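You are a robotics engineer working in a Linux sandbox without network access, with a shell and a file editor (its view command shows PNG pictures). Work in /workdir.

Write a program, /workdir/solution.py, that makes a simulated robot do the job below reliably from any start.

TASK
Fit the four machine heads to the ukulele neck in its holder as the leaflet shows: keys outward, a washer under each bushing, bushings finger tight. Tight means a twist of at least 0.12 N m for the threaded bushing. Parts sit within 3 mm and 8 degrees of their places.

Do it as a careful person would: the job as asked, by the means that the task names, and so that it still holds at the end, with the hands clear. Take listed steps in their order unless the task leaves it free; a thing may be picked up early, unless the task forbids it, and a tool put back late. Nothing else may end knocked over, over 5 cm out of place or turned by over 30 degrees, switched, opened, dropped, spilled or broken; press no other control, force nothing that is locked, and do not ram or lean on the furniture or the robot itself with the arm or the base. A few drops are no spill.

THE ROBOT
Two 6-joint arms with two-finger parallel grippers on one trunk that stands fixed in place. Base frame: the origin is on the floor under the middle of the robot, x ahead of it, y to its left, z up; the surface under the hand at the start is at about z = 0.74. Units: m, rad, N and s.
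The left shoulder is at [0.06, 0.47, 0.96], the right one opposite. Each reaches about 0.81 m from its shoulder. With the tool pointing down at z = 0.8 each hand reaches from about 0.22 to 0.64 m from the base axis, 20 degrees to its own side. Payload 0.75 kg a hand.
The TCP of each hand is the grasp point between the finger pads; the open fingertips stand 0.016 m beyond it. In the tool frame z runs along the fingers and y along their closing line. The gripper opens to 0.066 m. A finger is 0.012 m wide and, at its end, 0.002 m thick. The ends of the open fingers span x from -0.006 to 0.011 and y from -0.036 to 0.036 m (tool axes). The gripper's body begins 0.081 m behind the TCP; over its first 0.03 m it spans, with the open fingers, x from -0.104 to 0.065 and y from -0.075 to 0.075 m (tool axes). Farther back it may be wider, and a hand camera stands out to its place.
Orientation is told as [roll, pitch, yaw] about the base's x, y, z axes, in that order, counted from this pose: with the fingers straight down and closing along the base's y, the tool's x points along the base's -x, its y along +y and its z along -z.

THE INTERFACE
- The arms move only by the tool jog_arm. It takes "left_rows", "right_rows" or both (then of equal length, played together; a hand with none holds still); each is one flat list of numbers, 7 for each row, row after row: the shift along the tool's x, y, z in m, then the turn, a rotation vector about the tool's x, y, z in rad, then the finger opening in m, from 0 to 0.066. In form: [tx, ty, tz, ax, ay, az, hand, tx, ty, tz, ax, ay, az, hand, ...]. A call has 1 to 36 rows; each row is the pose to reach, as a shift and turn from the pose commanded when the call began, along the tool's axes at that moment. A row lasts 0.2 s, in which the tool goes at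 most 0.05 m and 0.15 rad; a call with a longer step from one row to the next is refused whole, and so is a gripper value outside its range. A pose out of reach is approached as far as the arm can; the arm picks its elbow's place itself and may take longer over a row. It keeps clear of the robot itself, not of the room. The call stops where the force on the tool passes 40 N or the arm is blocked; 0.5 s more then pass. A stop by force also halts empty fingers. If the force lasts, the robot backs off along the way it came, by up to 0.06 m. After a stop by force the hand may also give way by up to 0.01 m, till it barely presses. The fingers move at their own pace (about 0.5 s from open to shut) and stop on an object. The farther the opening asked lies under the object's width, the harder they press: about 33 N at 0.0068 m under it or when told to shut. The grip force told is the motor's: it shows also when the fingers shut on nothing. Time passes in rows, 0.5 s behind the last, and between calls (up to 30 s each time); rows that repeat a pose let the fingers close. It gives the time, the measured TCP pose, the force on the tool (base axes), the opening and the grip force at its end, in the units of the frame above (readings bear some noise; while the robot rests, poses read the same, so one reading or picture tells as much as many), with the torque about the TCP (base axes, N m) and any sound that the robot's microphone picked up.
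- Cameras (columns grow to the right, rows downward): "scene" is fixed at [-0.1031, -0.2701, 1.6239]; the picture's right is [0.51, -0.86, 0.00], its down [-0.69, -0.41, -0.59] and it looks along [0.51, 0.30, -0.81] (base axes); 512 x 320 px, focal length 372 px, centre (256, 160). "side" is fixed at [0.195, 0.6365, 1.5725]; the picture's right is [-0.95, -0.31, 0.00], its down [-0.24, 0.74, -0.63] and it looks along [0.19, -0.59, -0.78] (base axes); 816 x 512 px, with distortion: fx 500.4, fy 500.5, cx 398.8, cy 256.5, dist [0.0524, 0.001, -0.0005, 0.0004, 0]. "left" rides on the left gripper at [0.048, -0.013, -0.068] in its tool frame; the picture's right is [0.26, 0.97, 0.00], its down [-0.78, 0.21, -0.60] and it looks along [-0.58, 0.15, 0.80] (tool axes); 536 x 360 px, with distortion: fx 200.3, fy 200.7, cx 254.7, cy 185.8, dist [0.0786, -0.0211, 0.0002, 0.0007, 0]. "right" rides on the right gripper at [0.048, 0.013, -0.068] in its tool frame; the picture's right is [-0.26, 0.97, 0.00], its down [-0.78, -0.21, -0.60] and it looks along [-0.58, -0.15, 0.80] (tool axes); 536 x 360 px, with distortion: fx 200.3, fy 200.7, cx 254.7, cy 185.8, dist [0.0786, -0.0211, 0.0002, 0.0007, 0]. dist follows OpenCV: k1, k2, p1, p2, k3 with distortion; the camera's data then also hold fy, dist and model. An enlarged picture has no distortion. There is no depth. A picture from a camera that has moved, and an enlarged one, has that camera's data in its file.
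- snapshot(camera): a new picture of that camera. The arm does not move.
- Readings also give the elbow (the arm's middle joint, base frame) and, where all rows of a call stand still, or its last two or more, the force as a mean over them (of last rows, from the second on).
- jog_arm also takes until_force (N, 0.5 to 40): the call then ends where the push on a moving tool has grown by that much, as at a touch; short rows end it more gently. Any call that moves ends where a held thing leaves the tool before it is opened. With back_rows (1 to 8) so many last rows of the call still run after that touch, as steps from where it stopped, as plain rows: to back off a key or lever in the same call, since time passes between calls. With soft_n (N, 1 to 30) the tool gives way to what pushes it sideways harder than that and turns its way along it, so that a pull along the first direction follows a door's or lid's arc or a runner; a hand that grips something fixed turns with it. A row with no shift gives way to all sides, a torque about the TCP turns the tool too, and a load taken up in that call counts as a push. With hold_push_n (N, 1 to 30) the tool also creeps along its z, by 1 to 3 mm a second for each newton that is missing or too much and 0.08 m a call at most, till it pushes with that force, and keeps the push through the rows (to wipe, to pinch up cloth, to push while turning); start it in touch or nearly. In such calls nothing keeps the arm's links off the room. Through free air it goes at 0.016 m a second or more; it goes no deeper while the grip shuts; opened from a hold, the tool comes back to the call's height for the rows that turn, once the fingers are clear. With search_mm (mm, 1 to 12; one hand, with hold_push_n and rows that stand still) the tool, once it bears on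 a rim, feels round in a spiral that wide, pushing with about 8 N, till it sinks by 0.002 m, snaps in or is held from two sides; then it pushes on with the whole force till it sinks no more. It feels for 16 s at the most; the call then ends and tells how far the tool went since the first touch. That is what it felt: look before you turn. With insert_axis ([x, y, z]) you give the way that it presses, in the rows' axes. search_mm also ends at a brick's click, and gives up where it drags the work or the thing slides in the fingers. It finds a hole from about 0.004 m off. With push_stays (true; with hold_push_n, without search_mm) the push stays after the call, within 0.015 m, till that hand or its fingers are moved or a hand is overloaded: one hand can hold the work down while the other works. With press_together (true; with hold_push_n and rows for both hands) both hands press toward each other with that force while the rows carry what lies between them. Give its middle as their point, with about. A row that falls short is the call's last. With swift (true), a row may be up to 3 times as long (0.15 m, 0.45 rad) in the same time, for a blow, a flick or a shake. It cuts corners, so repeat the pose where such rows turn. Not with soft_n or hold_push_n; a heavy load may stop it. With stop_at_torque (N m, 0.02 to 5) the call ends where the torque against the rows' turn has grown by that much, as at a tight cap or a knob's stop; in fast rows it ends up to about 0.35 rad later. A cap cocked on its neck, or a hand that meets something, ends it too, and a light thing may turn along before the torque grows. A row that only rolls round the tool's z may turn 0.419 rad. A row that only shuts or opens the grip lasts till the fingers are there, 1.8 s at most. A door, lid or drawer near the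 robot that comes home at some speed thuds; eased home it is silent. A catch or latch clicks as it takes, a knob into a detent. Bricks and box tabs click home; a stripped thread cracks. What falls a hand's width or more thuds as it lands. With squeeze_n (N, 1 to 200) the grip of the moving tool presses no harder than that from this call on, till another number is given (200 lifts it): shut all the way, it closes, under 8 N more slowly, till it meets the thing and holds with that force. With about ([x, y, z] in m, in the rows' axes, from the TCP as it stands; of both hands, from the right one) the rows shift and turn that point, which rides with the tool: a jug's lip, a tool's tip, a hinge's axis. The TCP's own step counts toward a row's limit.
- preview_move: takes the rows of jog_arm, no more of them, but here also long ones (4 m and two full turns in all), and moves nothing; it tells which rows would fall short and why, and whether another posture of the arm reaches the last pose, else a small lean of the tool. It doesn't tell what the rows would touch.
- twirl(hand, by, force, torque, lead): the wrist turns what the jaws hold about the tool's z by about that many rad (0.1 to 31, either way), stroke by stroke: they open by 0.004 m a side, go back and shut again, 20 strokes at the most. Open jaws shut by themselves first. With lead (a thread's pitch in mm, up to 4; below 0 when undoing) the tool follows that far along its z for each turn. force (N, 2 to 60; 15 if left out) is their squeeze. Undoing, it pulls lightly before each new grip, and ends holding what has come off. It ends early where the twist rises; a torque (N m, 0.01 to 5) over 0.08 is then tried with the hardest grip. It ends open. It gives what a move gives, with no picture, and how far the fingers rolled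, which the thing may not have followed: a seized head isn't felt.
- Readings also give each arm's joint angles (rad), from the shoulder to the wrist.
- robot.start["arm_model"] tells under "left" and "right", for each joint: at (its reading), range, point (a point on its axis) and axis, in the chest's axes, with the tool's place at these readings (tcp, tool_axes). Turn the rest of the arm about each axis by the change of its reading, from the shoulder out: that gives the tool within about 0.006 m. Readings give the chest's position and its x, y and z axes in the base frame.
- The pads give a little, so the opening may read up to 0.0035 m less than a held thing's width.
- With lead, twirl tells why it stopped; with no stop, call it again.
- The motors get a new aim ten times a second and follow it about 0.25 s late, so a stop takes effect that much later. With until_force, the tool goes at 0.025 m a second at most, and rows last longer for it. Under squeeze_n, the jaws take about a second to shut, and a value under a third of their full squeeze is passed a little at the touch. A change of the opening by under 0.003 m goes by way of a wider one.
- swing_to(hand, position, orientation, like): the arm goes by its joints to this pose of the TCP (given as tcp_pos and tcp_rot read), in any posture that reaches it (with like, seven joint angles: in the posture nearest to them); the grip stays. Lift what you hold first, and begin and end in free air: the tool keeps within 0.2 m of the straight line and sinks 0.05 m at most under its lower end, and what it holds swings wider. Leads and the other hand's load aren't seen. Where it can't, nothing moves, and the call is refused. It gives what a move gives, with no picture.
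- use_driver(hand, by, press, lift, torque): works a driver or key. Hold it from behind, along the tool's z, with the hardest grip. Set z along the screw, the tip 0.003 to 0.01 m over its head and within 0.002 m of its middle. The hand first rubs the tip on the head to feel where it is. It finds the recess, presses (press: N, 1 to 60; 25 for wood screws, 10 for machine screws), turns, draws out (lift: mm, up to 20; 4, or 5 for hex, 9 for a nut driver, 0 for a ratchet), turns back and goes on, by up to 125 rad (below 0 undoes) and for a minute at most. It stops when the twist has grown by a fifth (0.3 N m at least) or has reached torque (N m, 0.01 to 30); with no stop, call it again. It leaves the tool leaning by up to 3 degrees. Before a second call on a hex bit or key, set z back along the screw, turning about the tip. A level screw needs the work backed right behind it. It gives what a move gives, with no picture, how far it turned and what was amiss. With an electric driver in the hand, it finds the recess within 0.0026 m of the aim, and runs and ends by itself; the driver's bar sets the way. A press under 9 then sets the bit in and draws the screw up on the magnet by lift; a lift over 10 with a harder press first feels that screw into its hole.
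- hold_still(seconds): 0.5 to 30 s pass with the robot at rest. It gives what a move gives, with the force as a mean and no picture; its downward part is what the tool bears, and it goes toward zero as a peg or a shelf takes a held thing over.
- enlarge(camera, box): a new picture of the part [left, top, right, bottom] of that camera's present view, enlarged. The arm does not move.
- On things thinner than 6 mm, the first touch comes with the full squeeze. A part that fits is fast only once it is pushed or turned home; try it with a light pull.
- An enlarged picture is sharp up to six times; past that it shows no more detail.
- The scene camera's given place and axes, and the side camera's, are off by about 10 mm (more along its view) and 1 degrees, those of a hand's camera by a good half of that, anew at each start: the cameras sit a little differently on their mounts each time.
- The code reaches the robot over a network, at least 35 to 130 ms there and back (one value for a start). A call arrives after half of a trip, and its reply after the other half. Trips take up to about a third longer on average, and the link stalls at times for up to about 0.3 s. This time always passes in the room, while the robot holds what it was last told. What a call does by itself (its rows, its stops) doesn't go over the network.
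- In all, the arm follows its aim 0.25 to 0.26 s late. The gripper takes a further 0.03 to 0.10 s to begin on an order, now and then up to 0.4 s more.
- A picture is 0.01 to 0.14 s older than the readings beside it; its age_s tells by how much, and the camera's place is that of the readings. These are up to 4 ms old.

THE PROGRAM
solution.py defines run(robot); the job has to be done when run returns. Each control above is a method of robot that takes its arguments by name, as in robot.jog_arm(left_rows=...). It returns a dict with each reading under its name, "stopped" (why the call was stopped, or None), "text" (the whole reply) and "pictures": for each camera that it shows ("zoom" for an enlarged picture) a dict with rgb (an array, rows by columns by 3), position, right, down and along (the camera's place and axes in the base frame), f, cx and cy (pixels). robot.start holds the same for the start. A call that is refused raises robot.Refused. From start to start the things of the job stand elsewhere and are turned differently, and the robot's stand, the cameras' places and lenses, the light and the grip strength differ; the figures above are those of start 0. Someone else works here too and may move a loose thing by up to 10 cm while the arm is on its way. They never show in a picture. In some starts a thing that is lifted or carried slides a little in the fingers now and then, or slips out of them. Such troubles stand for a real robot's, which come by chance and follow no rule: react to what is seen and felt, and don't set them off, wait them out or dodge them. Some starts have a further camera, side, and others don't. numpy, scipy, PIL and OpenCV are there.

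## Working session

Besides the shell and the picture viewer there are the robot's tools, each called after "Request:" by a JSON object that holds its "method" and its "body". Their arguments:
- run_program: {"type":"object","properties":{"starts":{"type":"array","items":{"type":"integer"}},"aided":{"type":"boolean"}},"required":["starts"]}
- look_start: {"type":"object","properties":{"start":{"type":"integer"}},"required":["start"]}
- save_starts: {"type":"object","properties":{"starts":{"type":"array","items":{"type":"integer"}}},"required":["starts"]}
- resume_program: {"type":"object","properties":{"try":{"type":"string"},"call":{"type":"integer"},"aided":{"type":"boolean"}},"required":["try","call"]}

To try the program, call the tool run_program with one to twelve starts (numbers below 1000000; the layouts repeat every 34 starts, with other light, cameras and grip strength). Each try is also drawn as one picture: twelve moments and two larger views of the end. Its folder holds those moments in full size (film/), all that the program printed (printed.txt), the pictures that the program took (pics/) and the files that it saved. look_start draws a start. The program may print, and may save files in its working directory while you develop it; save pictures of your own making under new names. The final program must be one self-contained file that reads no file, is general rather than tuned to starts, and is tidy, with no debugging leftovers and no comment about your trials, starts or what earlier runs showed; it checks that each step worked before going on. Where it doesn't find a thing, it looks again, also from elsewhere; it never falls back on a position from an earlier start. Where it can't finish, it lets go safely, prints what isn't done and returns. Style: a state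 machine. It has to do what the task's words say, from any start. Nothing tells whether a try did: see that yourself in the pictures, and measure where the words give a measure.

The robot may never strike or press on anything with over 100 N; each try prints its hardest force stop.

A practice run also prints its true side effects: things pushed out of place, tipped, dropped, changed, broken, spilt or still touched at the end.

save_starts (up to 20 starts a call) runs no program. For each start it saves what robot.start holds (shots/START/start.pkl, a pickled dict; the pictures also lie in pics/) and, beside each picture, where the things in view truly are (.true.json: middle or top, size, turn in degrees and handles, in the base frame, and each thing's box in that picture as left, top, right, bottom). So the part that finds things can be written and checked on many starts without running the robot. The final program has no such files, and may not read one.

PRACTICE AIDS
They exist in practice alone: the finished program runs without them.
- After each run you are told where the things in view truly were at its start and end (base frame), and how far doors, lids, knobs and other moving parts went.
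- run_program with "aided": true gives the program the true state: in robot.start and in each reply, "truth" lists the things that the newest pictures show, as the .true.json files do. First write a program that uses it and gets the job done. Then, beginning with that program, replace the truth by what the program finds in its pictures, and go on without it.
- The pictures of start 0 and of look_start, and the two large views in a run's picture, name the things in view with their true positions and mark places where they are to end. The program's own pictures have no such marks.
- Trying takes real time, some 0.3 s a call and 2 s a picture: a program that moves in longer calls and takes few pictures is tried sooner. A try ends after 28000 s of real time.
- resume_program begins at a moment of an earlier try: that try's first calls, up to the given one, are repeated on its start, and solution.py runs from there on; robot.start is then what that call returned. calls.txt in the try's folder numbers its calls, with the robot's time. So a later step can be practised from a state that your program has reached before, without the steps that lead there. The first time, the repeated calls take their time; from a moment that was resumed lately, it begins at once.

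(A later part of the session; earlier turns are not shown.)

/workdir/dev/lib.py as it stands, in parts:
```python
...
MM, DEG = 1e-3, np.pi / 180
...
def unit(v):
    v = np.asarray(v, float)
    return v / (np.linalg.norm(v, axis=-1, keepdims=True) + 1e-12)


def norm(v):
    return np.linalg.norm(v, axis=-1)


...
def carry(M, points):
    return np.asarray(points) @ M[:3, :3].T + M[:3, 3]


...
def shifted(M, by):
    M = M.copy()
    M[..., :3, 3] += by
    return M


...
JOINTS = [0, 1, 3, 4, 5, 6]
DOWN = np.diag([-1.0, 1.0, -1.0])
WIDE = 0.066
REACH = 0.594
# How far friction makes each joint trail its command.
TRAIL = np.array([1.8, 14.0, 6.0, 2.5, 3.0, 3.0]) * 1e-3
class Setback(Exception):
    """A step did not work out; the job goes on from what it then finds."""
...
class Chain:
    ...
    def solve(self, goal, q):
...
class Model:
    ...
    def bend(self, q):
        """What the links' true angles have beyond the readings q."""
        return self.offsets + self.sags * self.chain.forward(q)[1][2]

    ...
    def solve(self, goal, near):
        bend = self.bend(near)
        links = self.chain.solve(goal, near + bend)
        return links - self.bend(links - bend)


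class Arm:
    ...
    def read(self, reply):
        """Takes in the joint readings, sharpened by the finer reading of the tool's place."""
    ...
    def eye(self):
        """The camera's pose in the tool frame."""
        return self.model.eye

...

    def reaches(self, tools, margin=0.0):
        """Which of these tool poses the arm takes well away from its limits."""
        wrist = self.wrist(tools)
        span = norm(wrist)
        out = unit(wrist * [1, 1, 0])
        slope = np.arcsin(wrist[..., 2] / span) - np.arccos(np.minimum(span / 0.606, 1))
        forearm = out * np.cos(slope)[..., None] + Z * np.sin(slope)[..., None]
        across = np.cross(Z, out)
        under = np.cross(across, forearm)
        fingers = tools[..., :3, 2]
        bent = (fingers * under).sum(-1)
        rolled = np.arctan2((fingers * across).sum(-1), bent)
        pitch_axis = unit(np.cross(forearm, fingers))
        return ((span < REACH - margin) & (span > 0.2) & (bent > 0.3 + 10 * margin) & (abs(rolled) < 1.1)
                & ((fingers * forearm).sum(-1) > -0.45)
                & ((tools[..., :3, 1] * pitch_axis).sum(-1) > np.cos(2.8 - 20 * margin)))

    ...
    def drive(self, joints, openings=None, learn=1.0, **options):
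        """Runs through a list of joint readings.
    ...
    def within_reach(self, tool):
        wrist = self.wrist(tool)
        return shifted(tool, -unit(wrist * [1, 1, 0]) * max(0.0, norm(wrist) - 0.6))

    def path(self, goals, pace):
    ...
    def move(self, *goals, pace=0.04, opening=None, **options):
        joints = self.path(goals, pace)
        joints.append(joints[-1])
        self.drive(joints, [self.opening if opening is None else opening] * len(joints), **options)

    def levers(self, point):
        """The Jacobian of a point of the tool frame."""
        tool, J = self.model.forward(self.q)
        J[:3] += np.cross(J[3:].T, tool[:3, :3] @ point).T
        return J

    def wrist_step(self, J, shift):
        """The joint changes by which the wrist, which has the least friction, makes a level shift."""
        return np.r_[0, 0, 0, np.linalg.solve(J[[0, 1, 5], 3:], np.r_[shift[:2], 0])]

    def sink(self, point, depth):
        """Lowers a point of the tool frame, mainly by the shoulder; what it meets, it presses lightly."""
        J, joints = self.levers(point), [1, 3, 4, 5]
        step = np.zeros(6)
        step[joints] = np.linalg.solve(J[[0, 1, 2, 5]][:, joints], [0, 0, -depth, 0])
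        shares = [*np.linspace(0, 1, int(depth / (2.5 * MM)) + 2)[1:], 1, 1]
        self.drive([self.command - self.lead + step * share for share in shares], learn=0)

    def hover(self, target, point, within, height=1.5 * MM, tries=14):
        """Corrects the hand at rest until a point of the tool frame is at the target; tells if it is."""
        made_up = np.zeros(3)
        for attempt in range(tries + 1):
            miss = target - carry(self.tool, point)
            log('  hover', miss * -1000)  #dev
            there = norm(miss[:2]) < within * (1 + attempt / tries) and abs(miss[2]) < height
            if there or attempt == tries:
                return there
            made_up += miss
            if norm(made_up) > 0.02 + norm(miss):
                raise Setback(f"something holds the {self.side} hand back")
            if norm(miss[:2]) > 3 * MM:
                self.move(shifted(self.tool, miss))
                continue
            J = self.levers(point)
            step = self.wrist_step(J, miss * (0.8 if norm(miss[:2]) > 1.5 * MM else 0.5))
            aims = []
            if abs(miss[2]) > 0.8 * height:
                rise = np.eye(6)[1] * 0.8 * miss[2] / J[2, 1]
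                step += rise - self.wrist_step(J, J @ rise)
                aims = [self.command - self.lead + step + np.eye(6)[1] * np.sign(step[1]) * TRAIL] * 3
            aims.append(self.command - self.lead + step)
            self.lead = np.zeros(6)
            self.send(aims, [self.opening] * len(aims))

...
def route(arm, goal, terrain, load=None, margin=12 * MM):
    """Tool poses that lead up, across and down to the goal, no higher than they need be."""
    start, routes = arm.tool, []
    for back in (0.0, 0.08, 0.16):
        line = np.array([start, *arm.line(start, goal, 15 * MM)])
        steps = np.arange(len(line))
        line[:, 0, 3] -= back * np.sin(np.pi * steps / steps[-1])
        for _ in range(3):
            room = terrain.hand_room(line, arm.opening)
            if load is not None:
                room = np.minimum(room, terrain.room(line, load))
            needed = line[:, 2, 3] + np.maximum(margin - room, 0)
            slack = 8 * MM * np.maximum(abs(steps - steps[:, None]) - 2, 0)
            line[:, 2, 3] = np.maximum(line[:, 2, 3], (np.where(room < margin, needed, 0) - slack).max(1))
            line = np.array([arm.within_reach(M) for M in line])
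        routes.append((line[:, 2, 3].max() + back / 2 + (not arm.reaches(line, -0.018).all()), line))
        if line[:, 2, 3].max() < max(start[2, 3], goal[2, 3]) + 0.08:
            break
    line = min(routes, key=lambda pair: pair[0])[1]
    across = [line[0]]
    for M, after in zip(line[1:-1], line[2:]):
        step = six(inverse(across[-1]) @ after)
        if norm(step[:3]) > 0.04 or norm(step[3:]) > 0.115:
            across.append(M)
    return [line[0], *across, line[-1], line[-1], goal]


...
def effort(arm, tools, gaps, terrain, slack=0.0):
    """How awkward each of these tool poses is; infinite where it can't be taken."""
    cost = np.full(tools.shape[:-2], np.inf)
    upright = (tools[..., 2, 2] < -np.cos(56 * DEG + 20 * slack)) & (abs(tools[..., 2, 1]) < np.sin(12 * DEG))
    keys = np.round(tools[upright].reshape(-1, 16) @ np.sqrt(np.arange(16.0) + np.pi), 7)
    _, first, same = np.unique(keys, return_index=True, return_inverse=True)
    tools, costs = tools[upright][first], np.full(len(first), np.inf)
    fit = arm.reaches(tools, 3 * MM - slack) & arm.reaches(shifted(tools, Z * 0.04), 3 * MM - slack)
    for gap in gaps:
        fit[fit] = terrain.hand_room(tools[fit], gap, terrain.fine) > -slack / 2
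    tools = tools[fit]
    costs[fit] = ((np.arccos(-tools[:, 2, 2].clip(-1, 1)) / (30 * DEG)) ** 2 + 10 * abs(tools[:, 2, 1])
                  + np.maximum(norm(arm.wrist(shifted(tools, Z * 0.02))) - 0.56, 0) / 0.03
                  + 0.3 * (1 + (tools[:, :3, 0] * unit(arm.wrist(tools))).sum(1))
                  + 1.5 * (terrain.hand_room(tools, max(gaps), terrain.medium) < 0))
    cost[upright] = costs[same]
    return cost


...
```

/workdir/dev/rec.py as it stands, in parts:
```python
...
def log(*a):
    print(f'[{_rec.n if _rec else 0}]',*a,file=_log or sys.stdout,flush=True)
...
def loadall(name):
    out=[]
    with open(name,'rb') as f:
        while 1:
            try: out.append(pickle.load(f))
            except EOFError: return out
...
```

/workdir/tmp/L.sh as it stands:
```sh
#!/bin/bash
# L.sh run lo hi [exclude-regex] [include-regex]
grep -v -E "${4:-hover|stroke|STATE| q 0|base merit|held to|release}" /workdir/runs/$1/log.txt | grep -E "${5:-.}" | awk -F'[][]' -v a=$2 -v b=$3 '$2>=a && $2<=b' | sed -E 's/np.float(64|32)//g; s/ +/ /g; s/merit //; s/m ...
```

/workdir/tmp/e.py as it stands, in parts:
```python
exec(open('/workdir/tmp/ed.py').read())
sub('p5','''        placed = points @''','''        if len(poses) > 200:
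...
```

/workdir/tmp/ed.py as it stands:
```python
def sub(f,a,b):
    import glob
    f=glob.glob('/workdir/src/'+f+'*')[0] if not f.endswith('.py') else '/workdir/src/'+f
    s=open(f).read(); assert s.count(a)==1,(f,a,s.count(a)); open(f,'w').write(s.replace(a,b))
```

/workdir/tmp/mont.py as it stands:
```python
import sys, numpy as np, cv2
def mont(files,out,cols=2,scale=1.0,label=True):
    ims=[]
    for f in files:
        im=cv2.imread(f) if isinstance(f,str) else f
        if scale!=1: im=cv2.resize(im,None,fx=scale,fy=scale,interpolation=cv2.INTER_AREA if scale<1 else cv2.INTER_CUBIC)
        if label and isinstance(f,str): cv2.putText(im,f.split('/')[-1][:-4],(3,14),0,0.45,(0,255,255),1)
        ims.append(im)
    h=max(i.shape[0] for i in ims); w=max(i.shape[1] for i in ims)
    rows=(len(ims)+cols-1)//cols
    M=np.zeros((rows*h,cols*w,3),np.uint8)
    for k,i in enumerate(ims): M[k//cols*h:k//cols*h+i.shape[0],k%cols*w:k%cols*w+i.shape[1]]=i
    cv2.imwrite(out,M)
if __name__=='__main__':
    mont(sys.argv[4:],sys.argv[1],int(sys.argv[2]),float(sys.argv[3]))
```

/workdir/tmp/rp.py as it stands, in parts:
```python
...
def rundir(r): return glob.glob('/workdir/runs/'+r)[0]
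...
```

```bash
cd /workdir; for r in runs/034_*; do echo $r; grep -h -E "SETBACK" $r/log.txt | sed -E 's/SETBACK //; s/\[([0-9]+)\] /\1 /' | cut -c1-60 | tr '\n' ';' | cut -c1-700; echo; done
```

```text
runs/034_start69
127 the machine head has turned in the fingers;402 the washer has turned in the fingers;407 the washer's place isn't seen;428 the washer's place isn't seen;492 the washer has turned in the fingers;497 the washer has turned in the fingers;512 something holds the left hand back;517 the washer has turned in the fingers;539 no washer can be taken to its place;540 no washer can be taken to its place;541 no washer can be taken to its place;542 no washer can be taken to its place;543 no washer can be taken to its place;544 no washer can be taken to its place;545 no washer can be taken to its place;546 no washer can be taken to its place;

runs/034_start70
298 no machine head can be taken to its place;299 no machine head can be taken to its place;300 no machine head can be taken to its place;301 no machine head can be taken to its place;302 no machine head can be taken to its place;303 no machine head can be taken to its place;304 no machine head can be taken to its place;305 no machine head can be taken to its place;

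runs/034_start71

runs/034_start72
173 the machine head is no longer there;

runs/034_start73
152 the machine head is no longer there;264 the machine head is no longer there;315 the machine head is no longer there;501 the machine head is no longer there;505 the machine head is no longer there;705 the machine head is no longer there;711 the machine head is no longer there;882 the machine head is no longer there;1084 no machine head was found;

runs/034_start76
263 the machine head has turned in the fingers;469 the washer has turned in the fingers;

runs/034_start78
1221 the bushing's place isn't seen;

runs/034_start80
280 the machine head doesn't go in;341 the machine head is no longer there;428 the machine head is no longer there;517 stopped in row 5 (left hand): the force on the tool pass;523 something holds the left hand back;527 the machine head is no longer there;618 the machine head is no longer there;710 the machine head is no longer there;796 the machine head is no longer there;

runs/034_start83
151 the left arm fell short;198 the machine head is no longer there;672 the washer doesn't lie as it seemed to;1336 the bushing is no longer there;1340 the bushing is no longer there;1345 the bushing is no longer there;

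runs/034_start84
292 the neck catches on the heads;693 the bushing is no longer there;

runs/034_start85
132 stopped in row 24 (left hand): the force on the tool pas;137 stopped in row 4 (left hand): the force on the tool pass;146 stopped in row 4 (left hand): the force on the tool pass;151 stopped in row 8 (left hand): the force on the tool pass;156 stopped in row 6 (left hand): the force on the tool pass;162 stopped in row 3 (left hand): the force on the tool pass;167 stopped in row 8 (left hand): the force on the tool pass;175 something holds the left hand back;

runs/034_start87
316 no machine head can be taken to its place;317 no machine head can be taken to its place;318 no machine head can be taken to its place;319 no machine head can be taken to its place;320 no machine head can be taken to its place;321 no machine head can be taken to its place;322 no machine head can be taken to its place;323 no machine head can be taken to its place;
```

```bash
cd /workdir/runs/034_start80; python3 ../../tmp/mont.py /workdir/tmp/m.png 3 1 v339_examine.jpg v341_examine.jpg v428_examine.jpg v516_examine.jpg v527_examine.jpg v618_examine.jpg; W=200 ../../tmp/L.sh 034_start80 330 345 "hover|stroke| q 0|STATE|tile|candidate"; W=200 ../../tmp/L.sh 034_start83 146 153 "hover"; sed -n '150,152p' ../034_start83/calls.txt | cut -c1-200
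```

```text
[332] SUNK head right 1 2 tilt 40 [0.46 -0.94 9.81] [-0.21 -0.14 2.4] in
[332] release [-0.21 -0.14 2.4]
[335] base 0.69 len 0.95 [-0.31 0.19 -0.36] mm [0.07 0.15 0.01] deg
[335] fitted head 1 0.61 [0.19 -0.04 -0.45] lean 0.2 yaw 0.8
[335] PLAN head left post None cost 12.1 from [614.34 10.36 764.77] lean 0 tilt 50 to [390. 240.78 739.84] lean 0
[339] examine head 0.40 len 314 lean 0 [614.34 10.36 764.77] [-4.27 4.25 0.92] mm [-0.08 0.03 0.86] deg 
[341] examine head 0.46 len 146 lean 0 [616.82 4.65 765.68] [0.3 0.73 0.18] mm [-0.01 0.01 -0.45] deg 
[341] SETBACK the head is no longer there
[345] base 0.86 len 0.79 [0.13 0.06 0.41] mm [0.16 0.03 -0.06] deg
[345] fitted head 0 0.55 [-1.49 0.53 1.17] lean 0.4 yaw -1.2
[146] examine bushing 0.21 len 178 lean 90 [327.25 398.67 775.55] [1.05 -0.07 -0.33] mm [-0.02 -0.51 -0.] deg [(90, 0.21)]
[146] candidate head 0.33 lean 90
[147] examine head 0.26 len 406 lean 90 [320.1 396.57 794.39] [-0.05 -2.72 0.63] mm [0.41 0.12 0.] deg 
[147] candidate head 0.32 lean 90
[148] examine head 0.30 len 400 lean 90 [320.04 381.39 795.43] [-0.04 -2.82 0.6] mm [0.77 -0.16 -0.01] deg 
[148] candidate head 0.35 lean 138
[149] examine head 0.27 len 274 lean 138 [332.4 362.41 775.93] [2.04 1.98 -1.96] mm [0.11 -0.08 0.1] deg 
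[149] candidate bushing 0.38 lean 0
[150] examine bushing 0.19 len 166 lean 0 [357.62 555.84 745.92] [0.27 1.12 0.01] mm [0. -0. 3.25] deg [(0, 0.19)]
[151] SETBACK the left arm fell short
[151] STATE RECOVER time 360.7 cpu 167
[152] STATE CHOOSE time 361.7 cpu 167
[152] PLAN head right post 0 cost 6.9 from [617.78 -73.01 764.4] lean 0 tilt 40 to [532.16 35.89 757.16] lean 0
[152] STATE PICK time 361.7 cpu 168
150 358.8 s enlarge
151 360.7 s jog_arm
152 361.7 s jog_arm
```

View /workdir/tmp/m.png

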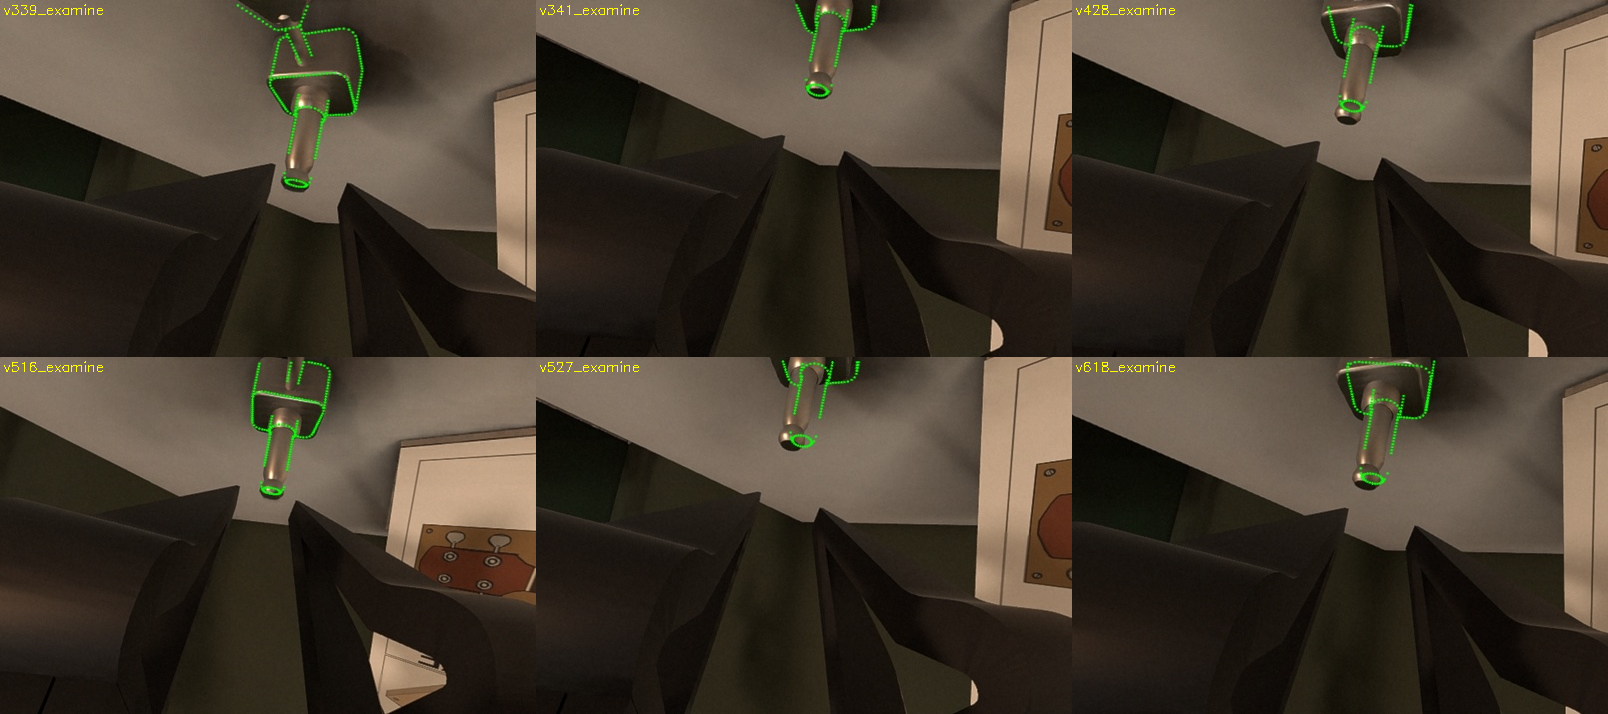

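```bash
cd /workdir; cat > tmp/b5.py <<'E'
exec(open('/workdir/tmp/rp.py').read())
L=[None]+[c for c in loadall(rundir('034_start83')+'/rec.pkl')[1:] if c[2] is not None]
print(L[150][2]['left_joint angles'],L[150][2]['left_tcp_pos']); c=L[151]; print(np.reshape(c[1]['left_rows'],(-1,7)).round(3)); print(c[2]['text'][:900])
E
python3 tmp/b5.py; W=200 tmp/L.sh 034_start83 668 674 "hover"; W=220 tmp/L.sh 034_start84 240 330 "hover|STATE" | head -50
```

```text
[668] post 0.89 len 0.048 [-1.27 -0.6 -0.01]
[668] fitted washer 2 0.94 [0.1 -0.43 0.35] lean 0.3 yaw 1.1
[668] STATE CHOOSE time 1271.5 cpu 420
[668] PLAN washer right post 3 cost 6.8 from [316.5 -175.44 757.92] lean 0 tilt 35 to [487.14 90.71 787.16] lean 0
[668] STATE PICK time 1271.5 cpu 420
[672] examine washer 0.82 len 163 lean 0 [316.5 -175.44 757.92] [-1.08 -1.41 -0.17] mm [-0.01 0.07 0.16] deg 
[672] SETBACK the washer doesn't lie as it seemed to
[672] STATE RECOVER time 1283.4 cpu 420
[673] STATE CHOOSE time 1286.2 cpu 420
[673] PLAN washer right post 3 cost 7.1 from [315.42 -176.85 757.75] lean 0 tilt 35 to [487.14 90.71 787.16] lean 0
[673] STATE PICK time 1286.2 cpu 421
[240] gap 0.045 [-0.46 -0.4 0.38] mm [-0.08 -0.08 0.14] deg
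[242] inhand neck 0.59 0.045 [0.12 -0.03 1.01] mm [-0.15 -0.3 -0.06] deg
[242] PLAN neck left post 0 cost 0.3 held to [508.18 -23.42 774.74] lean 0
[245] inhand neck 0.58 0.045 [0.27 -0.21 0.65] mm [-0.05 -0.31 -0.1] deg
[248] neck 0.50 holder 0.60 off [1.67 0.05 44.76] mm [0.15 0.09 -0.08] deg from guess [0.15 -0.27 -1.69] mm [0.02 0.49 0.02] deg
[252] neck 0.51 holder 0.62 off [0.23 0.52 41.84] mm [0.82 -0.06 -0.09] deg from guess [0.4 0.97 2.24] mm [0.09 -0.1 0.16] deg
[254] neck 0.52 holder 0.59 off [1.66 -1.48 43.52] mm [0.2 -0.6 -0.14] deg from guess [-0.07 0.09 0.09] mm [-0.02 -0.07 0.01] deg
[256] neck 0.51 holder 0.61 off [-1.64 1.11 27.4] mm [-0.04 0.29 0.14] deg from guess [-0.29 0.3 -0.11] mm [-0.2 -0.13 0.08] deg
[263] neck 0.54 holder 0.62 off [-1.1 -0.08 11.28] mm [-1.47 0.38 0.04] deg from guess [-1.14 0.73 -1.47] mm [-0.82 0.21 0.01] deg
[269] neck 0.48 holder 0.61 off [1.2 -0.63 13.36] mm [0.14 -0.94 -0.13] deg from guess [0.65 -0.78 1.95] mm [0.76 -0.68 -0.29] deg
[271] neck 0.51 holder 0.59 off [0.8 1.18 5.94] mm [0.53 -1.26 -0.16] deg from guess [0.43 -0.08 3.28] mm [0.29 -1.19 -0.03] deg
[275] neck 0.53 holder 0.57 off [-0.6 0.41 8.39] mm [-1.57 0.86 0.63] deg from guess [-0.72 0.84 -1.74] mm [-0.92 0.92 0.33] deg
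[277] neck 0.52 holder 0.59 off [0.54 0.67 4.69] mm [0.59 -0.86 -0.38] deg from guess [0.53 -0.84 2.85] mm [0.75 -1.27 -0.37] deg
[285] neck 0.53 holder 0.57 off [-0.16 0.67 10.14] mm [-1.37 0.63 0.52] deg from guess [-0.46 0.69 -1.08] mm [-0.73 0.62 0.38] deg
[287] neck 0.49 holder 0.58 off [-0. 1.26 5.97] mm [0.61 -0.64 -0.48] deg from guess [0.71 -0.41 2.15] mm [0.74 -0.98 -0.32] deg
[290] neck 0.52 holder 0.59 off [-0.95 0.63 9.91] mm [-0.9 0.43 0.46] deg from guess [-0.39 0.4 -0.5] mm [-0.65 0.3 0.36] deg
[292] neck 0.48 holder 0.58 off [-0.83 0.35 5.89] mm [0.49 -0.87 -0.09] deg from guess [0.64 -0.66 3.5] mm [0.49 -1.26 -0.26] deg
[292] SETBACK the neck catches on the heads
[294] inhand neck 0.60 0.045 [0.1 -0.37 0.25] mm [0.34 -0.23 0.18] deg
[295] PLAN neck left post 0 cost 0.3 held to [508.18 -23.42 774.74] lean 0
[299] inhand neck 0.62 0.045 [0.04 0.34 0.03] mm [0.15 -0.03 0.11] deg
[302] neck 0.51 holder 0.63 off [0.99 1.03 49.95] mm [0.49 0.32 -0.01] deg from guess [1.4 -0.64 0.17] mm [0.07 0.5 -0.18] deg
[312] neck 0.51 holder 0.58 off [-0.37 0.31 37.84] mm [0.01 0.09 0.01] deg from guess [-0.76 -0.06 0.3] mm [-0.03 -0.11 0.03] deg
[315] neck 0.49 holder 0.67 off [0.57 0.65 38.96] mm [0.1 -0.28 -0.18] deg from guess [0.08 0.34 0.32] mm [0.09 -0.11 -0.08] deg
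[317] neck 0.49 holder 0.64 off [0.06 1.97 30.17] mm [-0.05 -0.6 -0.22] deg from guess [-0.65 0.4 -0.37] mm [-0.49 -0.27 -0.1] deg
[321] neck 0.44 holder 0.64 off [-0.49 -0.27 11.37] mm [-0.45 -0.25 -0.13] deg from guess [0.03 0.04 0.35] mm [0.11 0.01 -0.03] deg
[325] neck 0.47 holder 0.66 off [-0.02 -0.58 12.19] mm [-0.77 -0.66 0.05] deg from guess [-0.12 0.03 0.33] mm [-0.05 -0.43 -0.03] deg
[327] neck 0.46 holder 0.63 off [-0.33 -0.46 4.29] mm [-0.11 -0.63 -0.02] deg from guess [0.23 0.08 2.57] mm [-0.04 -0.56 0.16] deg
[330] neck 0.49 holder 0.66 off [-0.39 -0.24 0.75] mm [-0.26 -0.34 -0.1] deg from guess [-0.39 -0.24 0.75] mm [-0.26 -0.34 -0.1] deg
[330] PLAN washer right post 2 cost 4.1 from [320.78 -224.31 759.16] lean 0 tilt 30 to [530.78 3.92 788.74] lean 0Traceback (most recent call last):
  File "/workdir/tmp/b5.py", line 3, in <module>
    print(L[150][2]['left_joint angles'],L[150][2]['left_tcp_pos']); c=L[151]; print(np.reshape(c[1]['left_rows'],(-1,7)).round(3)); print(c[2]['text'][:900])
          ~~~~~~~~~^^^^^^^^^^^^^^^^^^^^^
KeyError: 'left_joint angles'
```

```bash
cd /workdir; sed -i "s/L\[150\]\[2\]\['left_joint angles'\],L\[150\]\[2\]\['left_tcp_pos'\]/[(c[2]['left_joint angles'],c[2]['left_tcp_pos']) for c in L[100:151] if 'left_tcp_pos' in c[2]][-1]/" tmp/b5.py; python3 tmp/b5.py; grep -E "tile" runs/034_start83/log.txt | sed -n '8,26p' | cut -c1-60
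```

```text
([0.435, -0.934, 0.0, 2.634, -0.033, 1.213, 0.147], [0.1871, 0.418, 0.9535])
[[ 0.    0.    0.    0.    0.    0.    0.07]
 [ 0.    0.    0.    0.    0.    0.    0.07]
 [ 0.02 -0.01 -0.   -0.04  0.01 -0.1   0.07]
 [ 0.04 -0.03 -0.01 -0.08  0.01 -0.2   0.07]
 [ 0.06 -0.04 -0.01 -0.14  0.01 -0.29  0.07]
 [ 0.06 -0.04 -0.01 -0.14  0.01 -0.29  0.07]
 [ 0.06 -0.04 -0.01 -0.14  0.01 -0.29  0.07]
 [ 0.06 -0.04 -0.01 -0.14  0.01 -0.29  0.07]]
time: 360.7
left_tcp_pos: [0.1333, 0.4014, 0.9504]
left_tcp_rot: [0.042, -0.234, -0.066]
left_force: [-1.3, 3.4, -1.6]
left_torque: [-0.25, 0.02, -0.06]
left_finger_gap: 0.066
left_grasp_force: 0.1
left_joint angles: [1.225, -1.0, 0.0, 2.662, -0.232, 1.428, 1.19]
left_elbow: [-0.015, 0.6768, 1.1717]
left hand out of reach, approached as far as the arm can: row 5 (row 5: the arm would meet the robot's body; short by 0.019 m and 0.087 rad)
right_tcp_pos: [0.3074, -0.4467, 0.9966]
right_tcp_rot: [-0.003, -0.01, 0.241]
right_force: [0.1, 0.3, 0.7]
right_torque: [-0.03, 0.01, -0.01]
right_finger_gap: 0.066
right_grasp_force: 0.1
right_joint angles: [0.096, -0.347, 0.0, 2.14, -0.002, 1.339, -0.145]
right_elbow: [0.0142, -0.474, 1.262]
left joints allow a turn about the tool's z of: [1.745, 0.0]
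chest position: [-0.0001, 0.0001, 0.96]
chest axes: [[1.0, 0.0, 0.0], [0.0, 1.0, 0.0], [0.0, 0.0, 1.
[88] tile [0.54 0.16 0.74] left 402 87 528
[92] tile [0.66 0.04 0.74] right 451 63 441
[95] tile [ 0.62 -0.12  0.74] right 386 90 378
[100] tile [ 0.49 -0.29  0.74] right 428 83 288
[104] tile [ 0.35 -0.34  0.74] right 416 36 205
[108] tile [ 0.22 -0.29  0.74] right 415 45 169
[110] tile [ 0.43 -0.18  0.74] right 417 1 124
[112] tile [0.37 0.01 0.74] right 402 4 123
[115] tile [0.57 0.03 0.74] right 374 2 119
[118] tile [0.67 0.27 0.74] left 384 34 117
[120] tile [0.57 0.32 0.74] left 411 3 83
[123] tile [ 0.74 -0.24  0.74] right 381 56 80
[126] tile [ 0.64 -0.34  0.74] right 402 24 24
[129] tile [ 0.45 -0.04  0.74] right 389 127 1308
[132] tile [ 0.31 -0.14  0.74] right 393 109 1181
[134] tile [ 0.23 -0.02  0.74] right 385 73 1072
[137] tile [0.35 0.14 0.74] left 383 94 999
[141] tile [0.24 0.25 0.74] left 387 83 905
[143] tile [0.41 0.35 0.74] left 396 73 822
```

```bash
cd /workdir; cp -r src src_ctx8; cat > tmp/e1.py <<'E'
exec(open('/workdir/tmp/ed.py').read())
sub('p4','''REACH = 0.594
''','''# The length of the upper arm and of the forearm, and the least slope that the shoulder allows the former.
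LINK, LOWEST = 0.303, 0.21
''')
sub('p4','''    def reaches(self, tools, margin=0.0):
        """Which of these tool poses the arm takes well away from its limits."""
        wrist = self.wrist(tools)
        span = norm(wrist)
        out = unit(wrist * [1, 1, 0])
        slope = np.arcsin(wrist[..., 2] / span) - np.arccos(np.minimum(span / 0.606, 1))
''','''    def spare(self, tools):
        """How much farther out the wrist can go before the elbow is nearly straight or the shoulder is at its end."""
        wrist = self.wrist(tools)
        out = np.maximum(norm(wrist[..., :2]) - LINK * np.cos(LOWEST), 0)
        down = np.maximum(LINK * np.sin(LOWEST) - wrist[..., 2], 0)
        return np.minimum(2 * LINK - 6 * MM - norm(wrist), LINK - np.hypot(out, down))

    def reaches(self, tools, margin=0.0):
        """Which of these tool poses the arm takes well away from its limits."""
        wrist = self.wrist(tools)
        span = norm(wrist)
        out = unit(wrist * [1, 1, 0])
        slope = np.arcsin(wrist[..., 2] / span) - np.arccos(np.minimum(span / (2 * LINK), 1))
''')
sub('p4','''        return ((span < REACH - margin) & (span > 0.2) & (bent > 0.3 + 10 * margin) & (abs(rolled) < 1.1)
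                & ((fingers * forearm).sum(-1) > -0.45)
''','''        return ((self.spare(tools) > 6 * MM + margin) & (norm(wrist[..., :2]) > 0.17) & (span > 0.2)
                & (bent > 0.27 + 20 * margin) & (abs(rolled) < 1.1) & ((fingers * forearm).sum(-1) > -0.45)
''')
sub('p4','''        wrist = self.wrist(tool)
        return shifted(tool, -unit(wrist * [1, 1, 0]) * max(0.0, norm(wrist) - 0.6))
''','''        return shifted(tool, unit(self.wrist(tool) * [1, 1, 0]) * min(0.0, 1.1 * self.spare(tool)))
''')
sub('p5','arm.reaches(line, -0.018)','arm.reaches(line, -0.008)')
sub('p4','''    def wrist_step(self, J, shift):
        """The joint changes by which the wrist, which has the least friction, makes a level shift."""
        return np.r_[0, 0, 0, np.linalg.solve(J[[0, 1, 5], 3:], np.r_[shift[:2], 0])]

    def sink(self, point, depth):
        """Lowers a point of the tool frame, mainly by the shoulder; what it meets, it presses lightly."""
        J, joints = self.levers(point), [1, 3, 4, 5]
        step = np.zeros(6)
        step[joints] = np.linalg.solve(J[[0, 1, 2, 5]][:, joints], [0, 0, -depth, 0])
        shares = [*np.linspace(0, 1, int(depth / (2.5 * MM)) + 2)[1:], 1, 1]
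        self.drive([self.command - self.lead + step * share for share in shares], learn=0)

    def hover(self, target, point, within, height=1.5 * MM, tries=14):
        """Corrects the hand at rest until a point of the tool frame is at the target; tells if it is."""
        made_up = np.zeros(3)
        for attempt in range(tries + 1):
            miss = target - carry(self.tool, point)
            log('  hover', miss * -1000)  #dev
            there = norm(miss[:2]) < within * (1 + attempt / tries) and abs(miss[2]) < height
            if there or attempt == tries:
                return there
            made_up += miss
            if norm(made_up) > 0.02 + norm(miss):
                raise Setback(f"something holds the {self.side} hand back")
            if norm(miss[:2]) > 3 * MM:
                self.move(shifted(self.tool, miss))
                continue
            J = self.levers(point)
            step = self.wrist_step(J, miss * (0.8 if norm(miss[:2]) > 1.5 * MM else 0.5))
            aims = []
            if abs(miss[2]) > 0.8 * height:
                rise = np.eye(6)[1] * 0.8 * miss[2] / J[2, 1]
                step += rise - self.wrist_step(J, J @ rise)
                aims = [self.command - self.lead + step + np.eye(6)[1] * np.sign(step[1]) * TRAIL] * 3
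''','''    def wrist_step(self, J, shift):
        """The joint changes by which the wrist, which has the least friction, makes a level shift."""
        return np.r_[0, 0, 0, np.linalg.solve(J[[0, 1, 5], 3:], np.r_[shift[:2], 0])]

    def sink(self, point, depth):
        """Lowers a point of the tool frame; what it meets, it presses lightly.

        The first millimetres follow the arc of the shoulder alone, which no friction can bend.
        """
        J, joints = self.levers(point), [1, 3, 4, 5]
        arc, plumb = -SHOULDER / J[2, 1], np.zeros(6)
        plumb[joints] = np.linalg.solve(J[[0, 1, 2, 5]][:, joints], [0, 0, -1, 0])
        depths = [*np.linspace(0, depth, int(depth / (2.5 * MM)) + 2)[1:], depth, depth]
        self.drive([self.command - self.lead + arc * min(d, 6 * MM) + plumb * max(d - 6 * MM, 0) for d in depths], learn=0)

    def hover(self, target, point, within, above=0.0, height=1.5 * MM, tries=14):
        """Corrects the hand at rest until a point of the tool frame is so far above a target on the shoulder's arc."""
        made_up = np.zeros(3)
        for attempt in range(tries):
            J = self.levers(point)
            arc = J[:3, 1] / J[2, 1]
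            miss = target + arc * above - carry(self.tool, point)
            aside = miss - arc * miss[2]
            log('  hover', (aside + Z * miss[2]) * -1000)  #dev
            if norm(aside) < within * (1 + attempt / tries) and abs(miss[2]) < height:
                break
            made_up += miss
            if norm(made_up) > 0.02 + norm(miss):
                raise Setback(f"something holds the {self.side} hand back")
            if norm(aside) > 3 * MM:
                self.move(shifted(self.tool, miss))
                continue
            step, aims = self.wrist_step(J, aside * (0.8 if norm(aside) > 1.5 * MM else 0.5)), []
            if abs(miss[2]) > 0.8 * height:
                step += SHOULDER * 0.8 * (miss[2] - J[2] @ step) / J[2, 1]
                aims = [self.command - self.lead + step + SHOULDER * np.sign(step[1]) * TRAIL] * 3
''')
sub('p4','''DOWN = np.diag([-1.0, 1.0, -1.0])
''','''SHOULDER = np.eye(6)[1]
DOWN = np.diag([-1.0, 1.0, -1.0])
''')
sub('p6','np.pi), 7)','np.pi), 12)')
E
python3 tmp/e1.py; grep -n "hover(\|sink(" src/*.py | cut -c1-170; cat dev/fake.py | head -120
```

```text
src/p4_arm.py:251:    def sink(self, point, depth):
src/p4_arm.py:262:    def hover(self, target, point, within, above=0.0, height=1.5 * MM, tries=14):
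src/p8_job.py:117:        arm.hover(carry(goal, PAD) + Z * above, PAD, 0.7 * MM, 1.0 * MM, 8)
src/p8_job.py:119:            arm.sink(PAD, 5 * MM)
src/p8_job.py:166:        arm.hover(goal[:3, 3] + Z * 2 * MM, arm.held[:3, 3], 0.8 * MM, 1 * MM, 8)
src/p8_job.py:167:        arm.sink(arm.held[:3, 3], 3.5 * MM)
src/p8_job.py:190:            arm.hover(aim[:3, 3] + Z * (kind.entry + 2.5 * MM), arm.held[:3, 3], 0.5 * MM)
src/p8_job.py:192:            arm.sink(arm.held[:3, 3], 10 * MM)
src/p8_job.py:206:            arm.hover(seat[:3, 3] + Z * height, arm.held[:3, 3], 0.8 * MM)
src/p8_job.py:208:            arm.hover(seat[:3, 3] + Z * height, arm.held[:3, 3], 0.3 * MM)
src/p8_job.py:251:                arm.hover(goal[:3, 3] + Z * height, arm.held[:3, 3], 0.6 * MM)
src/p8_job.py:318:                arm.hover(carry(spanner(point, yaw, tilt), PAD), PAD, 1.2 * MM, 0.9 * MM, 6)
"""dry run of the logic: python3 dev/fake.py [-v] [-d seed] layouts..."""
import os,sys
os.environ["OMP_NUM_THREADS"]=os.environ["OPENBLAS_NUM_THREADS"]="1"
sys.path[:0]=['/workdir/tmp']
exec(compile(open('/workdir/dev/lib.py').read(),'/workdir/dev/lib.py','exec')); exec(open('/workdir/dev/rec.py').read())
from lay import things
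snap=lambda *a:None
HOLD,LEAF=pickle.load(open('/workdir/tmp/holders2.pkl','rb'))
class World:
    class Refused(Exception): pass
    def __init__(w,s,seed):
        w.start=pickle.load(open('/workdir/shots/%d/start.pkl'%s,'rb')); w.n=0; w.time=0; w.pics=0; w.last=w.start; w.rng=np.random.default_rng(seed+s); w.trouble=seed
        w.arms={k:Arm(w,k) for k in('left','right')}; w.H=HOLD[s]; w.L=level(w.H[:3,3]+[.17,.1,0],-np.pi/2); w.P=[]; w.hits={}
        for a in w.arms.values(): a.aim=a.q.copy(); a.cmd=a.chain.forward(a.q)[0]; a.turning=None
        for t in things(s):
            c=np.array([*t['centre'][:2],.74]); y=t['yaw']*DEG; n=t['name']
            if n=='machine head': w.P.append(Part(HEADS,level(c,y+np.pi/2)@pose((-.0168,0,0))))
            if n=='washer': w.P.append(Part(WASHERS,level(c+Z*0.018,0)))
            if n=='threaded bushing':
                M=level(c+Z*(t['foot_top_z'][0]-.74)*(t['tilt']==0),y+30*DEG)@BUSHINGS.rests[{0:0,180:1,90:2}[int(round(t['tilt']/90)*90)]]; w.P.append(Part(BUSHINGS,M))
            if 'neck' in n: w.P.append(Part(NECKS,level(c,y)@pose((0.156,0,0))))
            if n=='washer board': w.P.append(Part(BOARDS,level(c,y)))
            if n=='leaflet' and c[1]<.4: w.L=level(c,y)@pose((0,-.088,0))
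        w.L=LEAF.get(s,w.L)
    def terrain(w,*out): return Terrain(.74,[(PLATFORM,np.eye(4)),(HOLDER.solids+TAIL.solids,w.H),(LEAFLET_STEPS,w.L)]+[p.body for p in w.P if p not in out])
    def seat(w,kind,post): return w.H@(pose(Z*kind.seat) if kind is NECKS else pose((*POSTS[post]*MM,kind.seat)))
    def drop(w,p):
        for post in range(p.kind.count):
            S=w.seat(p.kind,post)
            if norm((p.pose-S)[:2,3])<.003 and lean(p.pose)<.1: p.pose=level(S[:3,3]+Z*.006*(p.kind is BUSHINGS),heading(p.pose[:,0])); p.post=post; return
        rest=min(p.kind.rests,key=lambda r:abs(lean(r)-lean(p.pose))); R=swing(p.pose[:3,:3]@(p.kind.like(rest,p.pose) if 0 else rest)[2,:3],Z) if lean(rest)<.1 or lean(rest)>3 else np.eye(3)
        p.pose=turned(p.pose,R,p.middle); T=w.terrain(p); pts=carry(p.pose,p.kind.shape.points); p.pose=shifted(p.pose,-Z*T.above(pts,T.heights).min())
    def scatter(w,p,at):
        T=w.terrain(p)
        for k in range(300):
            M=level(np.r_[at[:2]+w.rng.uniform(-1,1,2)*(.05+k/3000),.74],w.rng.uniform(0,7) if p.kind.small else heading(p.pose[:,0]))@p.kind.rests[w.rng.integers(len(p.kind.rests))]
            if M[0,3]>.22 and T.above(carry(M,p.kind.shape.points),T.medium).min()>-1e-3: p.pose=M; log('** scattered',p.kind.name,p.middle*1000,lean(M)/DEG); return
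    def jog_arm(w,left_rows=None,right_rows=None,**o):
        side='left' if left_rows else 'right'; a=w.arms[side]; rows=np.reshape(left_rows or right_rows,(-1,7)); assert 1<=len(rows)<=36; w.n+=1; w.time+=.2*len(rows)+.6; O=B=a.cmd; stop=None; text=''; had=a.part
        other=[b for b in w.arms.values() if b is not a][0]
        T=w.terrain(a.part,*[p for p in w.P if p.kind.small and norm(p.middle[:2]-carry(a.tool,PAD)[:2])<.02])
        for r in rows:
            M=O@nudge(r[:6]); d=six(inverse(B)@M); B=M
            if norm(d[:3])>.05 or norm(d[3:])>.15 or not 0<=r[6]<=.066: raise w.Refused('row too long')
            a.aim=a.chain.solve(M,a.aim); a.cmd=M; e=norm(a.chain.error(a.aim,M)[0][:3])
            if e>.003: text+='short by %.4f m '%e
            before=a.tool; a.q=np.clip(a.q,a.aim-TRAIL,a.aim+TRAIL); tool=a.tool
            if r[6]>.002:
                if a.part: p=a.part; a.part=None; w.drop(p)
                a.gap=r[6]; a.turning=None
            elif a.gap>.002 and not a.part and not a.turning:
                pad=carry(tool,PAD); a.gap=0
                for p in w.P:
                    if p.kind is not BOARDS and not a.turning and not a.part and not (p.post is not None and any(o.post is not None and FITTINGS.index(o.kind)>FITTINGS.index(p.kind) and (o.post==p.post or o.kind is NECKS) for o in w.P)) and norm(carry(p.pose,p.kind.grasps[::7]@np.r_[PAD,1]@np.eye(4)[:,:3])-pad).min()<.005:
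                        a.gap=p.kind.width-.001
                        if p.kind is BUSHINGS and p.post is not None: a.turning=p; a.slip=0
                        else: a.part=p; a.held=inverse(tool)@p.pose; p.post=None
            if a.turning:
                p=a.turning; d=turn_vector(tool[:3,:3]@before[:3,:3].T)[2]
                if p.pose[2,3]>w.seat(BUSHINGS,0)[2,3]: p.pose=shifted(turned(p.pose,turn(Z*d),p.middle),Z*d/2/np.pi*MM)
                else: a.slip+=d; a.gap=.0196*np.cos(abs(wrap(a.slip-30*DEG,60*DEG)))-.0006; p.tight=True
            if a.part:
                a.part.pose=tool@a.held
                if w.trouble and a.part.pose[2,3]>.8 and w.rng.random()<.0015: p=a.part; a.part=None; a.gap=0; w.scatter(p,p.pose[:3,3]); stop='slipped out'; break
                if w.trouble and w.rng.random()<.003: a.held=turned(a.held,turn(Y*w.rng.normal()*(.2 if a.part.kind.small else .02)),PAD); log('** slid')
            if a.part: T=w.terrain(a.part,*[p for p in w.P if p.kind.small and norm(p.middle[:2]-carry(a.tool,PAD)[:2])<.02]) if r is rows[0] or a.part is not had else T; had=a.part
            room=min(T.room(tool,P,T.heights) for P in hand_points(round(float(a.gap),3)))
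            if a.part and norm((a.part.pose-w.H)[:2,3])>.05: room=min(room,T.room(a.part.pose,a.part.kind.shape.points[::5],T.heights)+.003)
            if room<-.0015: w.hits[w.n]=round(room*1000,1); log('** HIT',side,room*1000,tool[:3,3])
            near=norm(carry(tool,hand_points(.03)[1][::5])[:,None]-carry(other.tool,hand_points(.03)[1][::5])).min()
            if near<.03: w.hits[w.n]='hands %.0f'%(near*1000)
        r=dict(stopped=stop,text=text,time=w.time)
        for k,b in w.arms.items():
            R=b.tool[:3,:3]@DOWN; r.update({k+'_tcp_pos':b.tool[:3,3],k+'_tcp_rot':[np.arctan2(R[2,1],R[2,2]),-np.arcsin(R[2,0]),np.arctan2(R[1,0],R[0,0])],k+'_joint angles':np.insert(b.q,2,0),k+'_finger_gap':b.gap,k+'_torque':[0,0,0]})
        w.last=r; return r
    def enlarge(w,camera,box):
        L=w.arms[camera].lens; k=536/(box[2]-box[0]); w.pics+=1; w.n+=1
        return dict(pictures=dict(zoom=dict(rgb=np.zeros((357,536,3),np.uint8),f=L['f']*k,cx=(L['cx']-box[0])*k,cy=(L['cy']-box[1])*k)))
class Fit:
    def __init__(f,views,shape,guess,spread,reaches,axes=None):
        C=[W.H] if shape is HOLDER else [p.kind.like(p.pose,guess) for p in W.P if p.kind.shape is (HEAD if shape is POST_TOP else shape)]
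        if shape is POST_TOP: C=[pose(M[:3,3]) for M in C]
        d=lambda M:norm(carry(M,shape.middle)-carry(guess,shape.middle))+norm(six(inverse(M)@guess)[3:])*min(shape.size,.05)/2
        M=min(C,key=d); ok=d(M)<reaches[0]*1.7*MM; f.pose=shifted(M,W.rng.normal(size=3)*1e-4) if ok else guess
        P=carry(f.pose,shape.points); share=views[0].shows(P).mean(); f.length=share*shape.lengths.sum()*.6; f.merit=f.quality=.8 if ok and share>.05 else .1
def spot(self,view,kind,middle,half,ground,floor=0):
    return [f for p in W.P if p.kind is kind and (abs((p.middle if kind.small else p.pose[:3,3])-middle)[:2]<half).all() for f in [kind.fit(view,p.pose)] if f.merit>.5]
Bench.spot=spot
def calibrate(self): self.holder,self.leaflet=W.H,W.L
Bench.calibrate=calibrate
A=sys.argv[1:]; seed=int(A.pop(A.index('-d')+1)) if '-d' in A else 0
for s in [int(a) for a in A if a.isdigit()] if __name__=='__main__' else []:
    W=_rec=World(s,seed); _log=open('/workdir/tmp/fake%d.txt'%s,'w'); t=time.process_time(); print('==',s,flush=True)
    try: run(W)
    except Exception: traceback.print_exc(limit=-3)
    _log.close(); L=open('/workdir/tmp/fake%d.txt'%s).read()
    print('   calls',W.n,'pics',W.pics,'sim %.0f cpu %.0f'%(W.time,time.process_time()-t),'fitted',sum(p.post is not None for p in W.P),'tight',sum(p.tight for p in W.P),'relays',len(re.findall('] down',L)),'maxcost',max(map(float,re.findall(r'PLAN.*cost ([\d.]+)',L)),default=0),'spanner',re.findall(r'SPANNER \d (\w)\w+ tilt (-?\d+)',L),'hits',dict(list(W.hits.items())[:6]),flush=True)
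```

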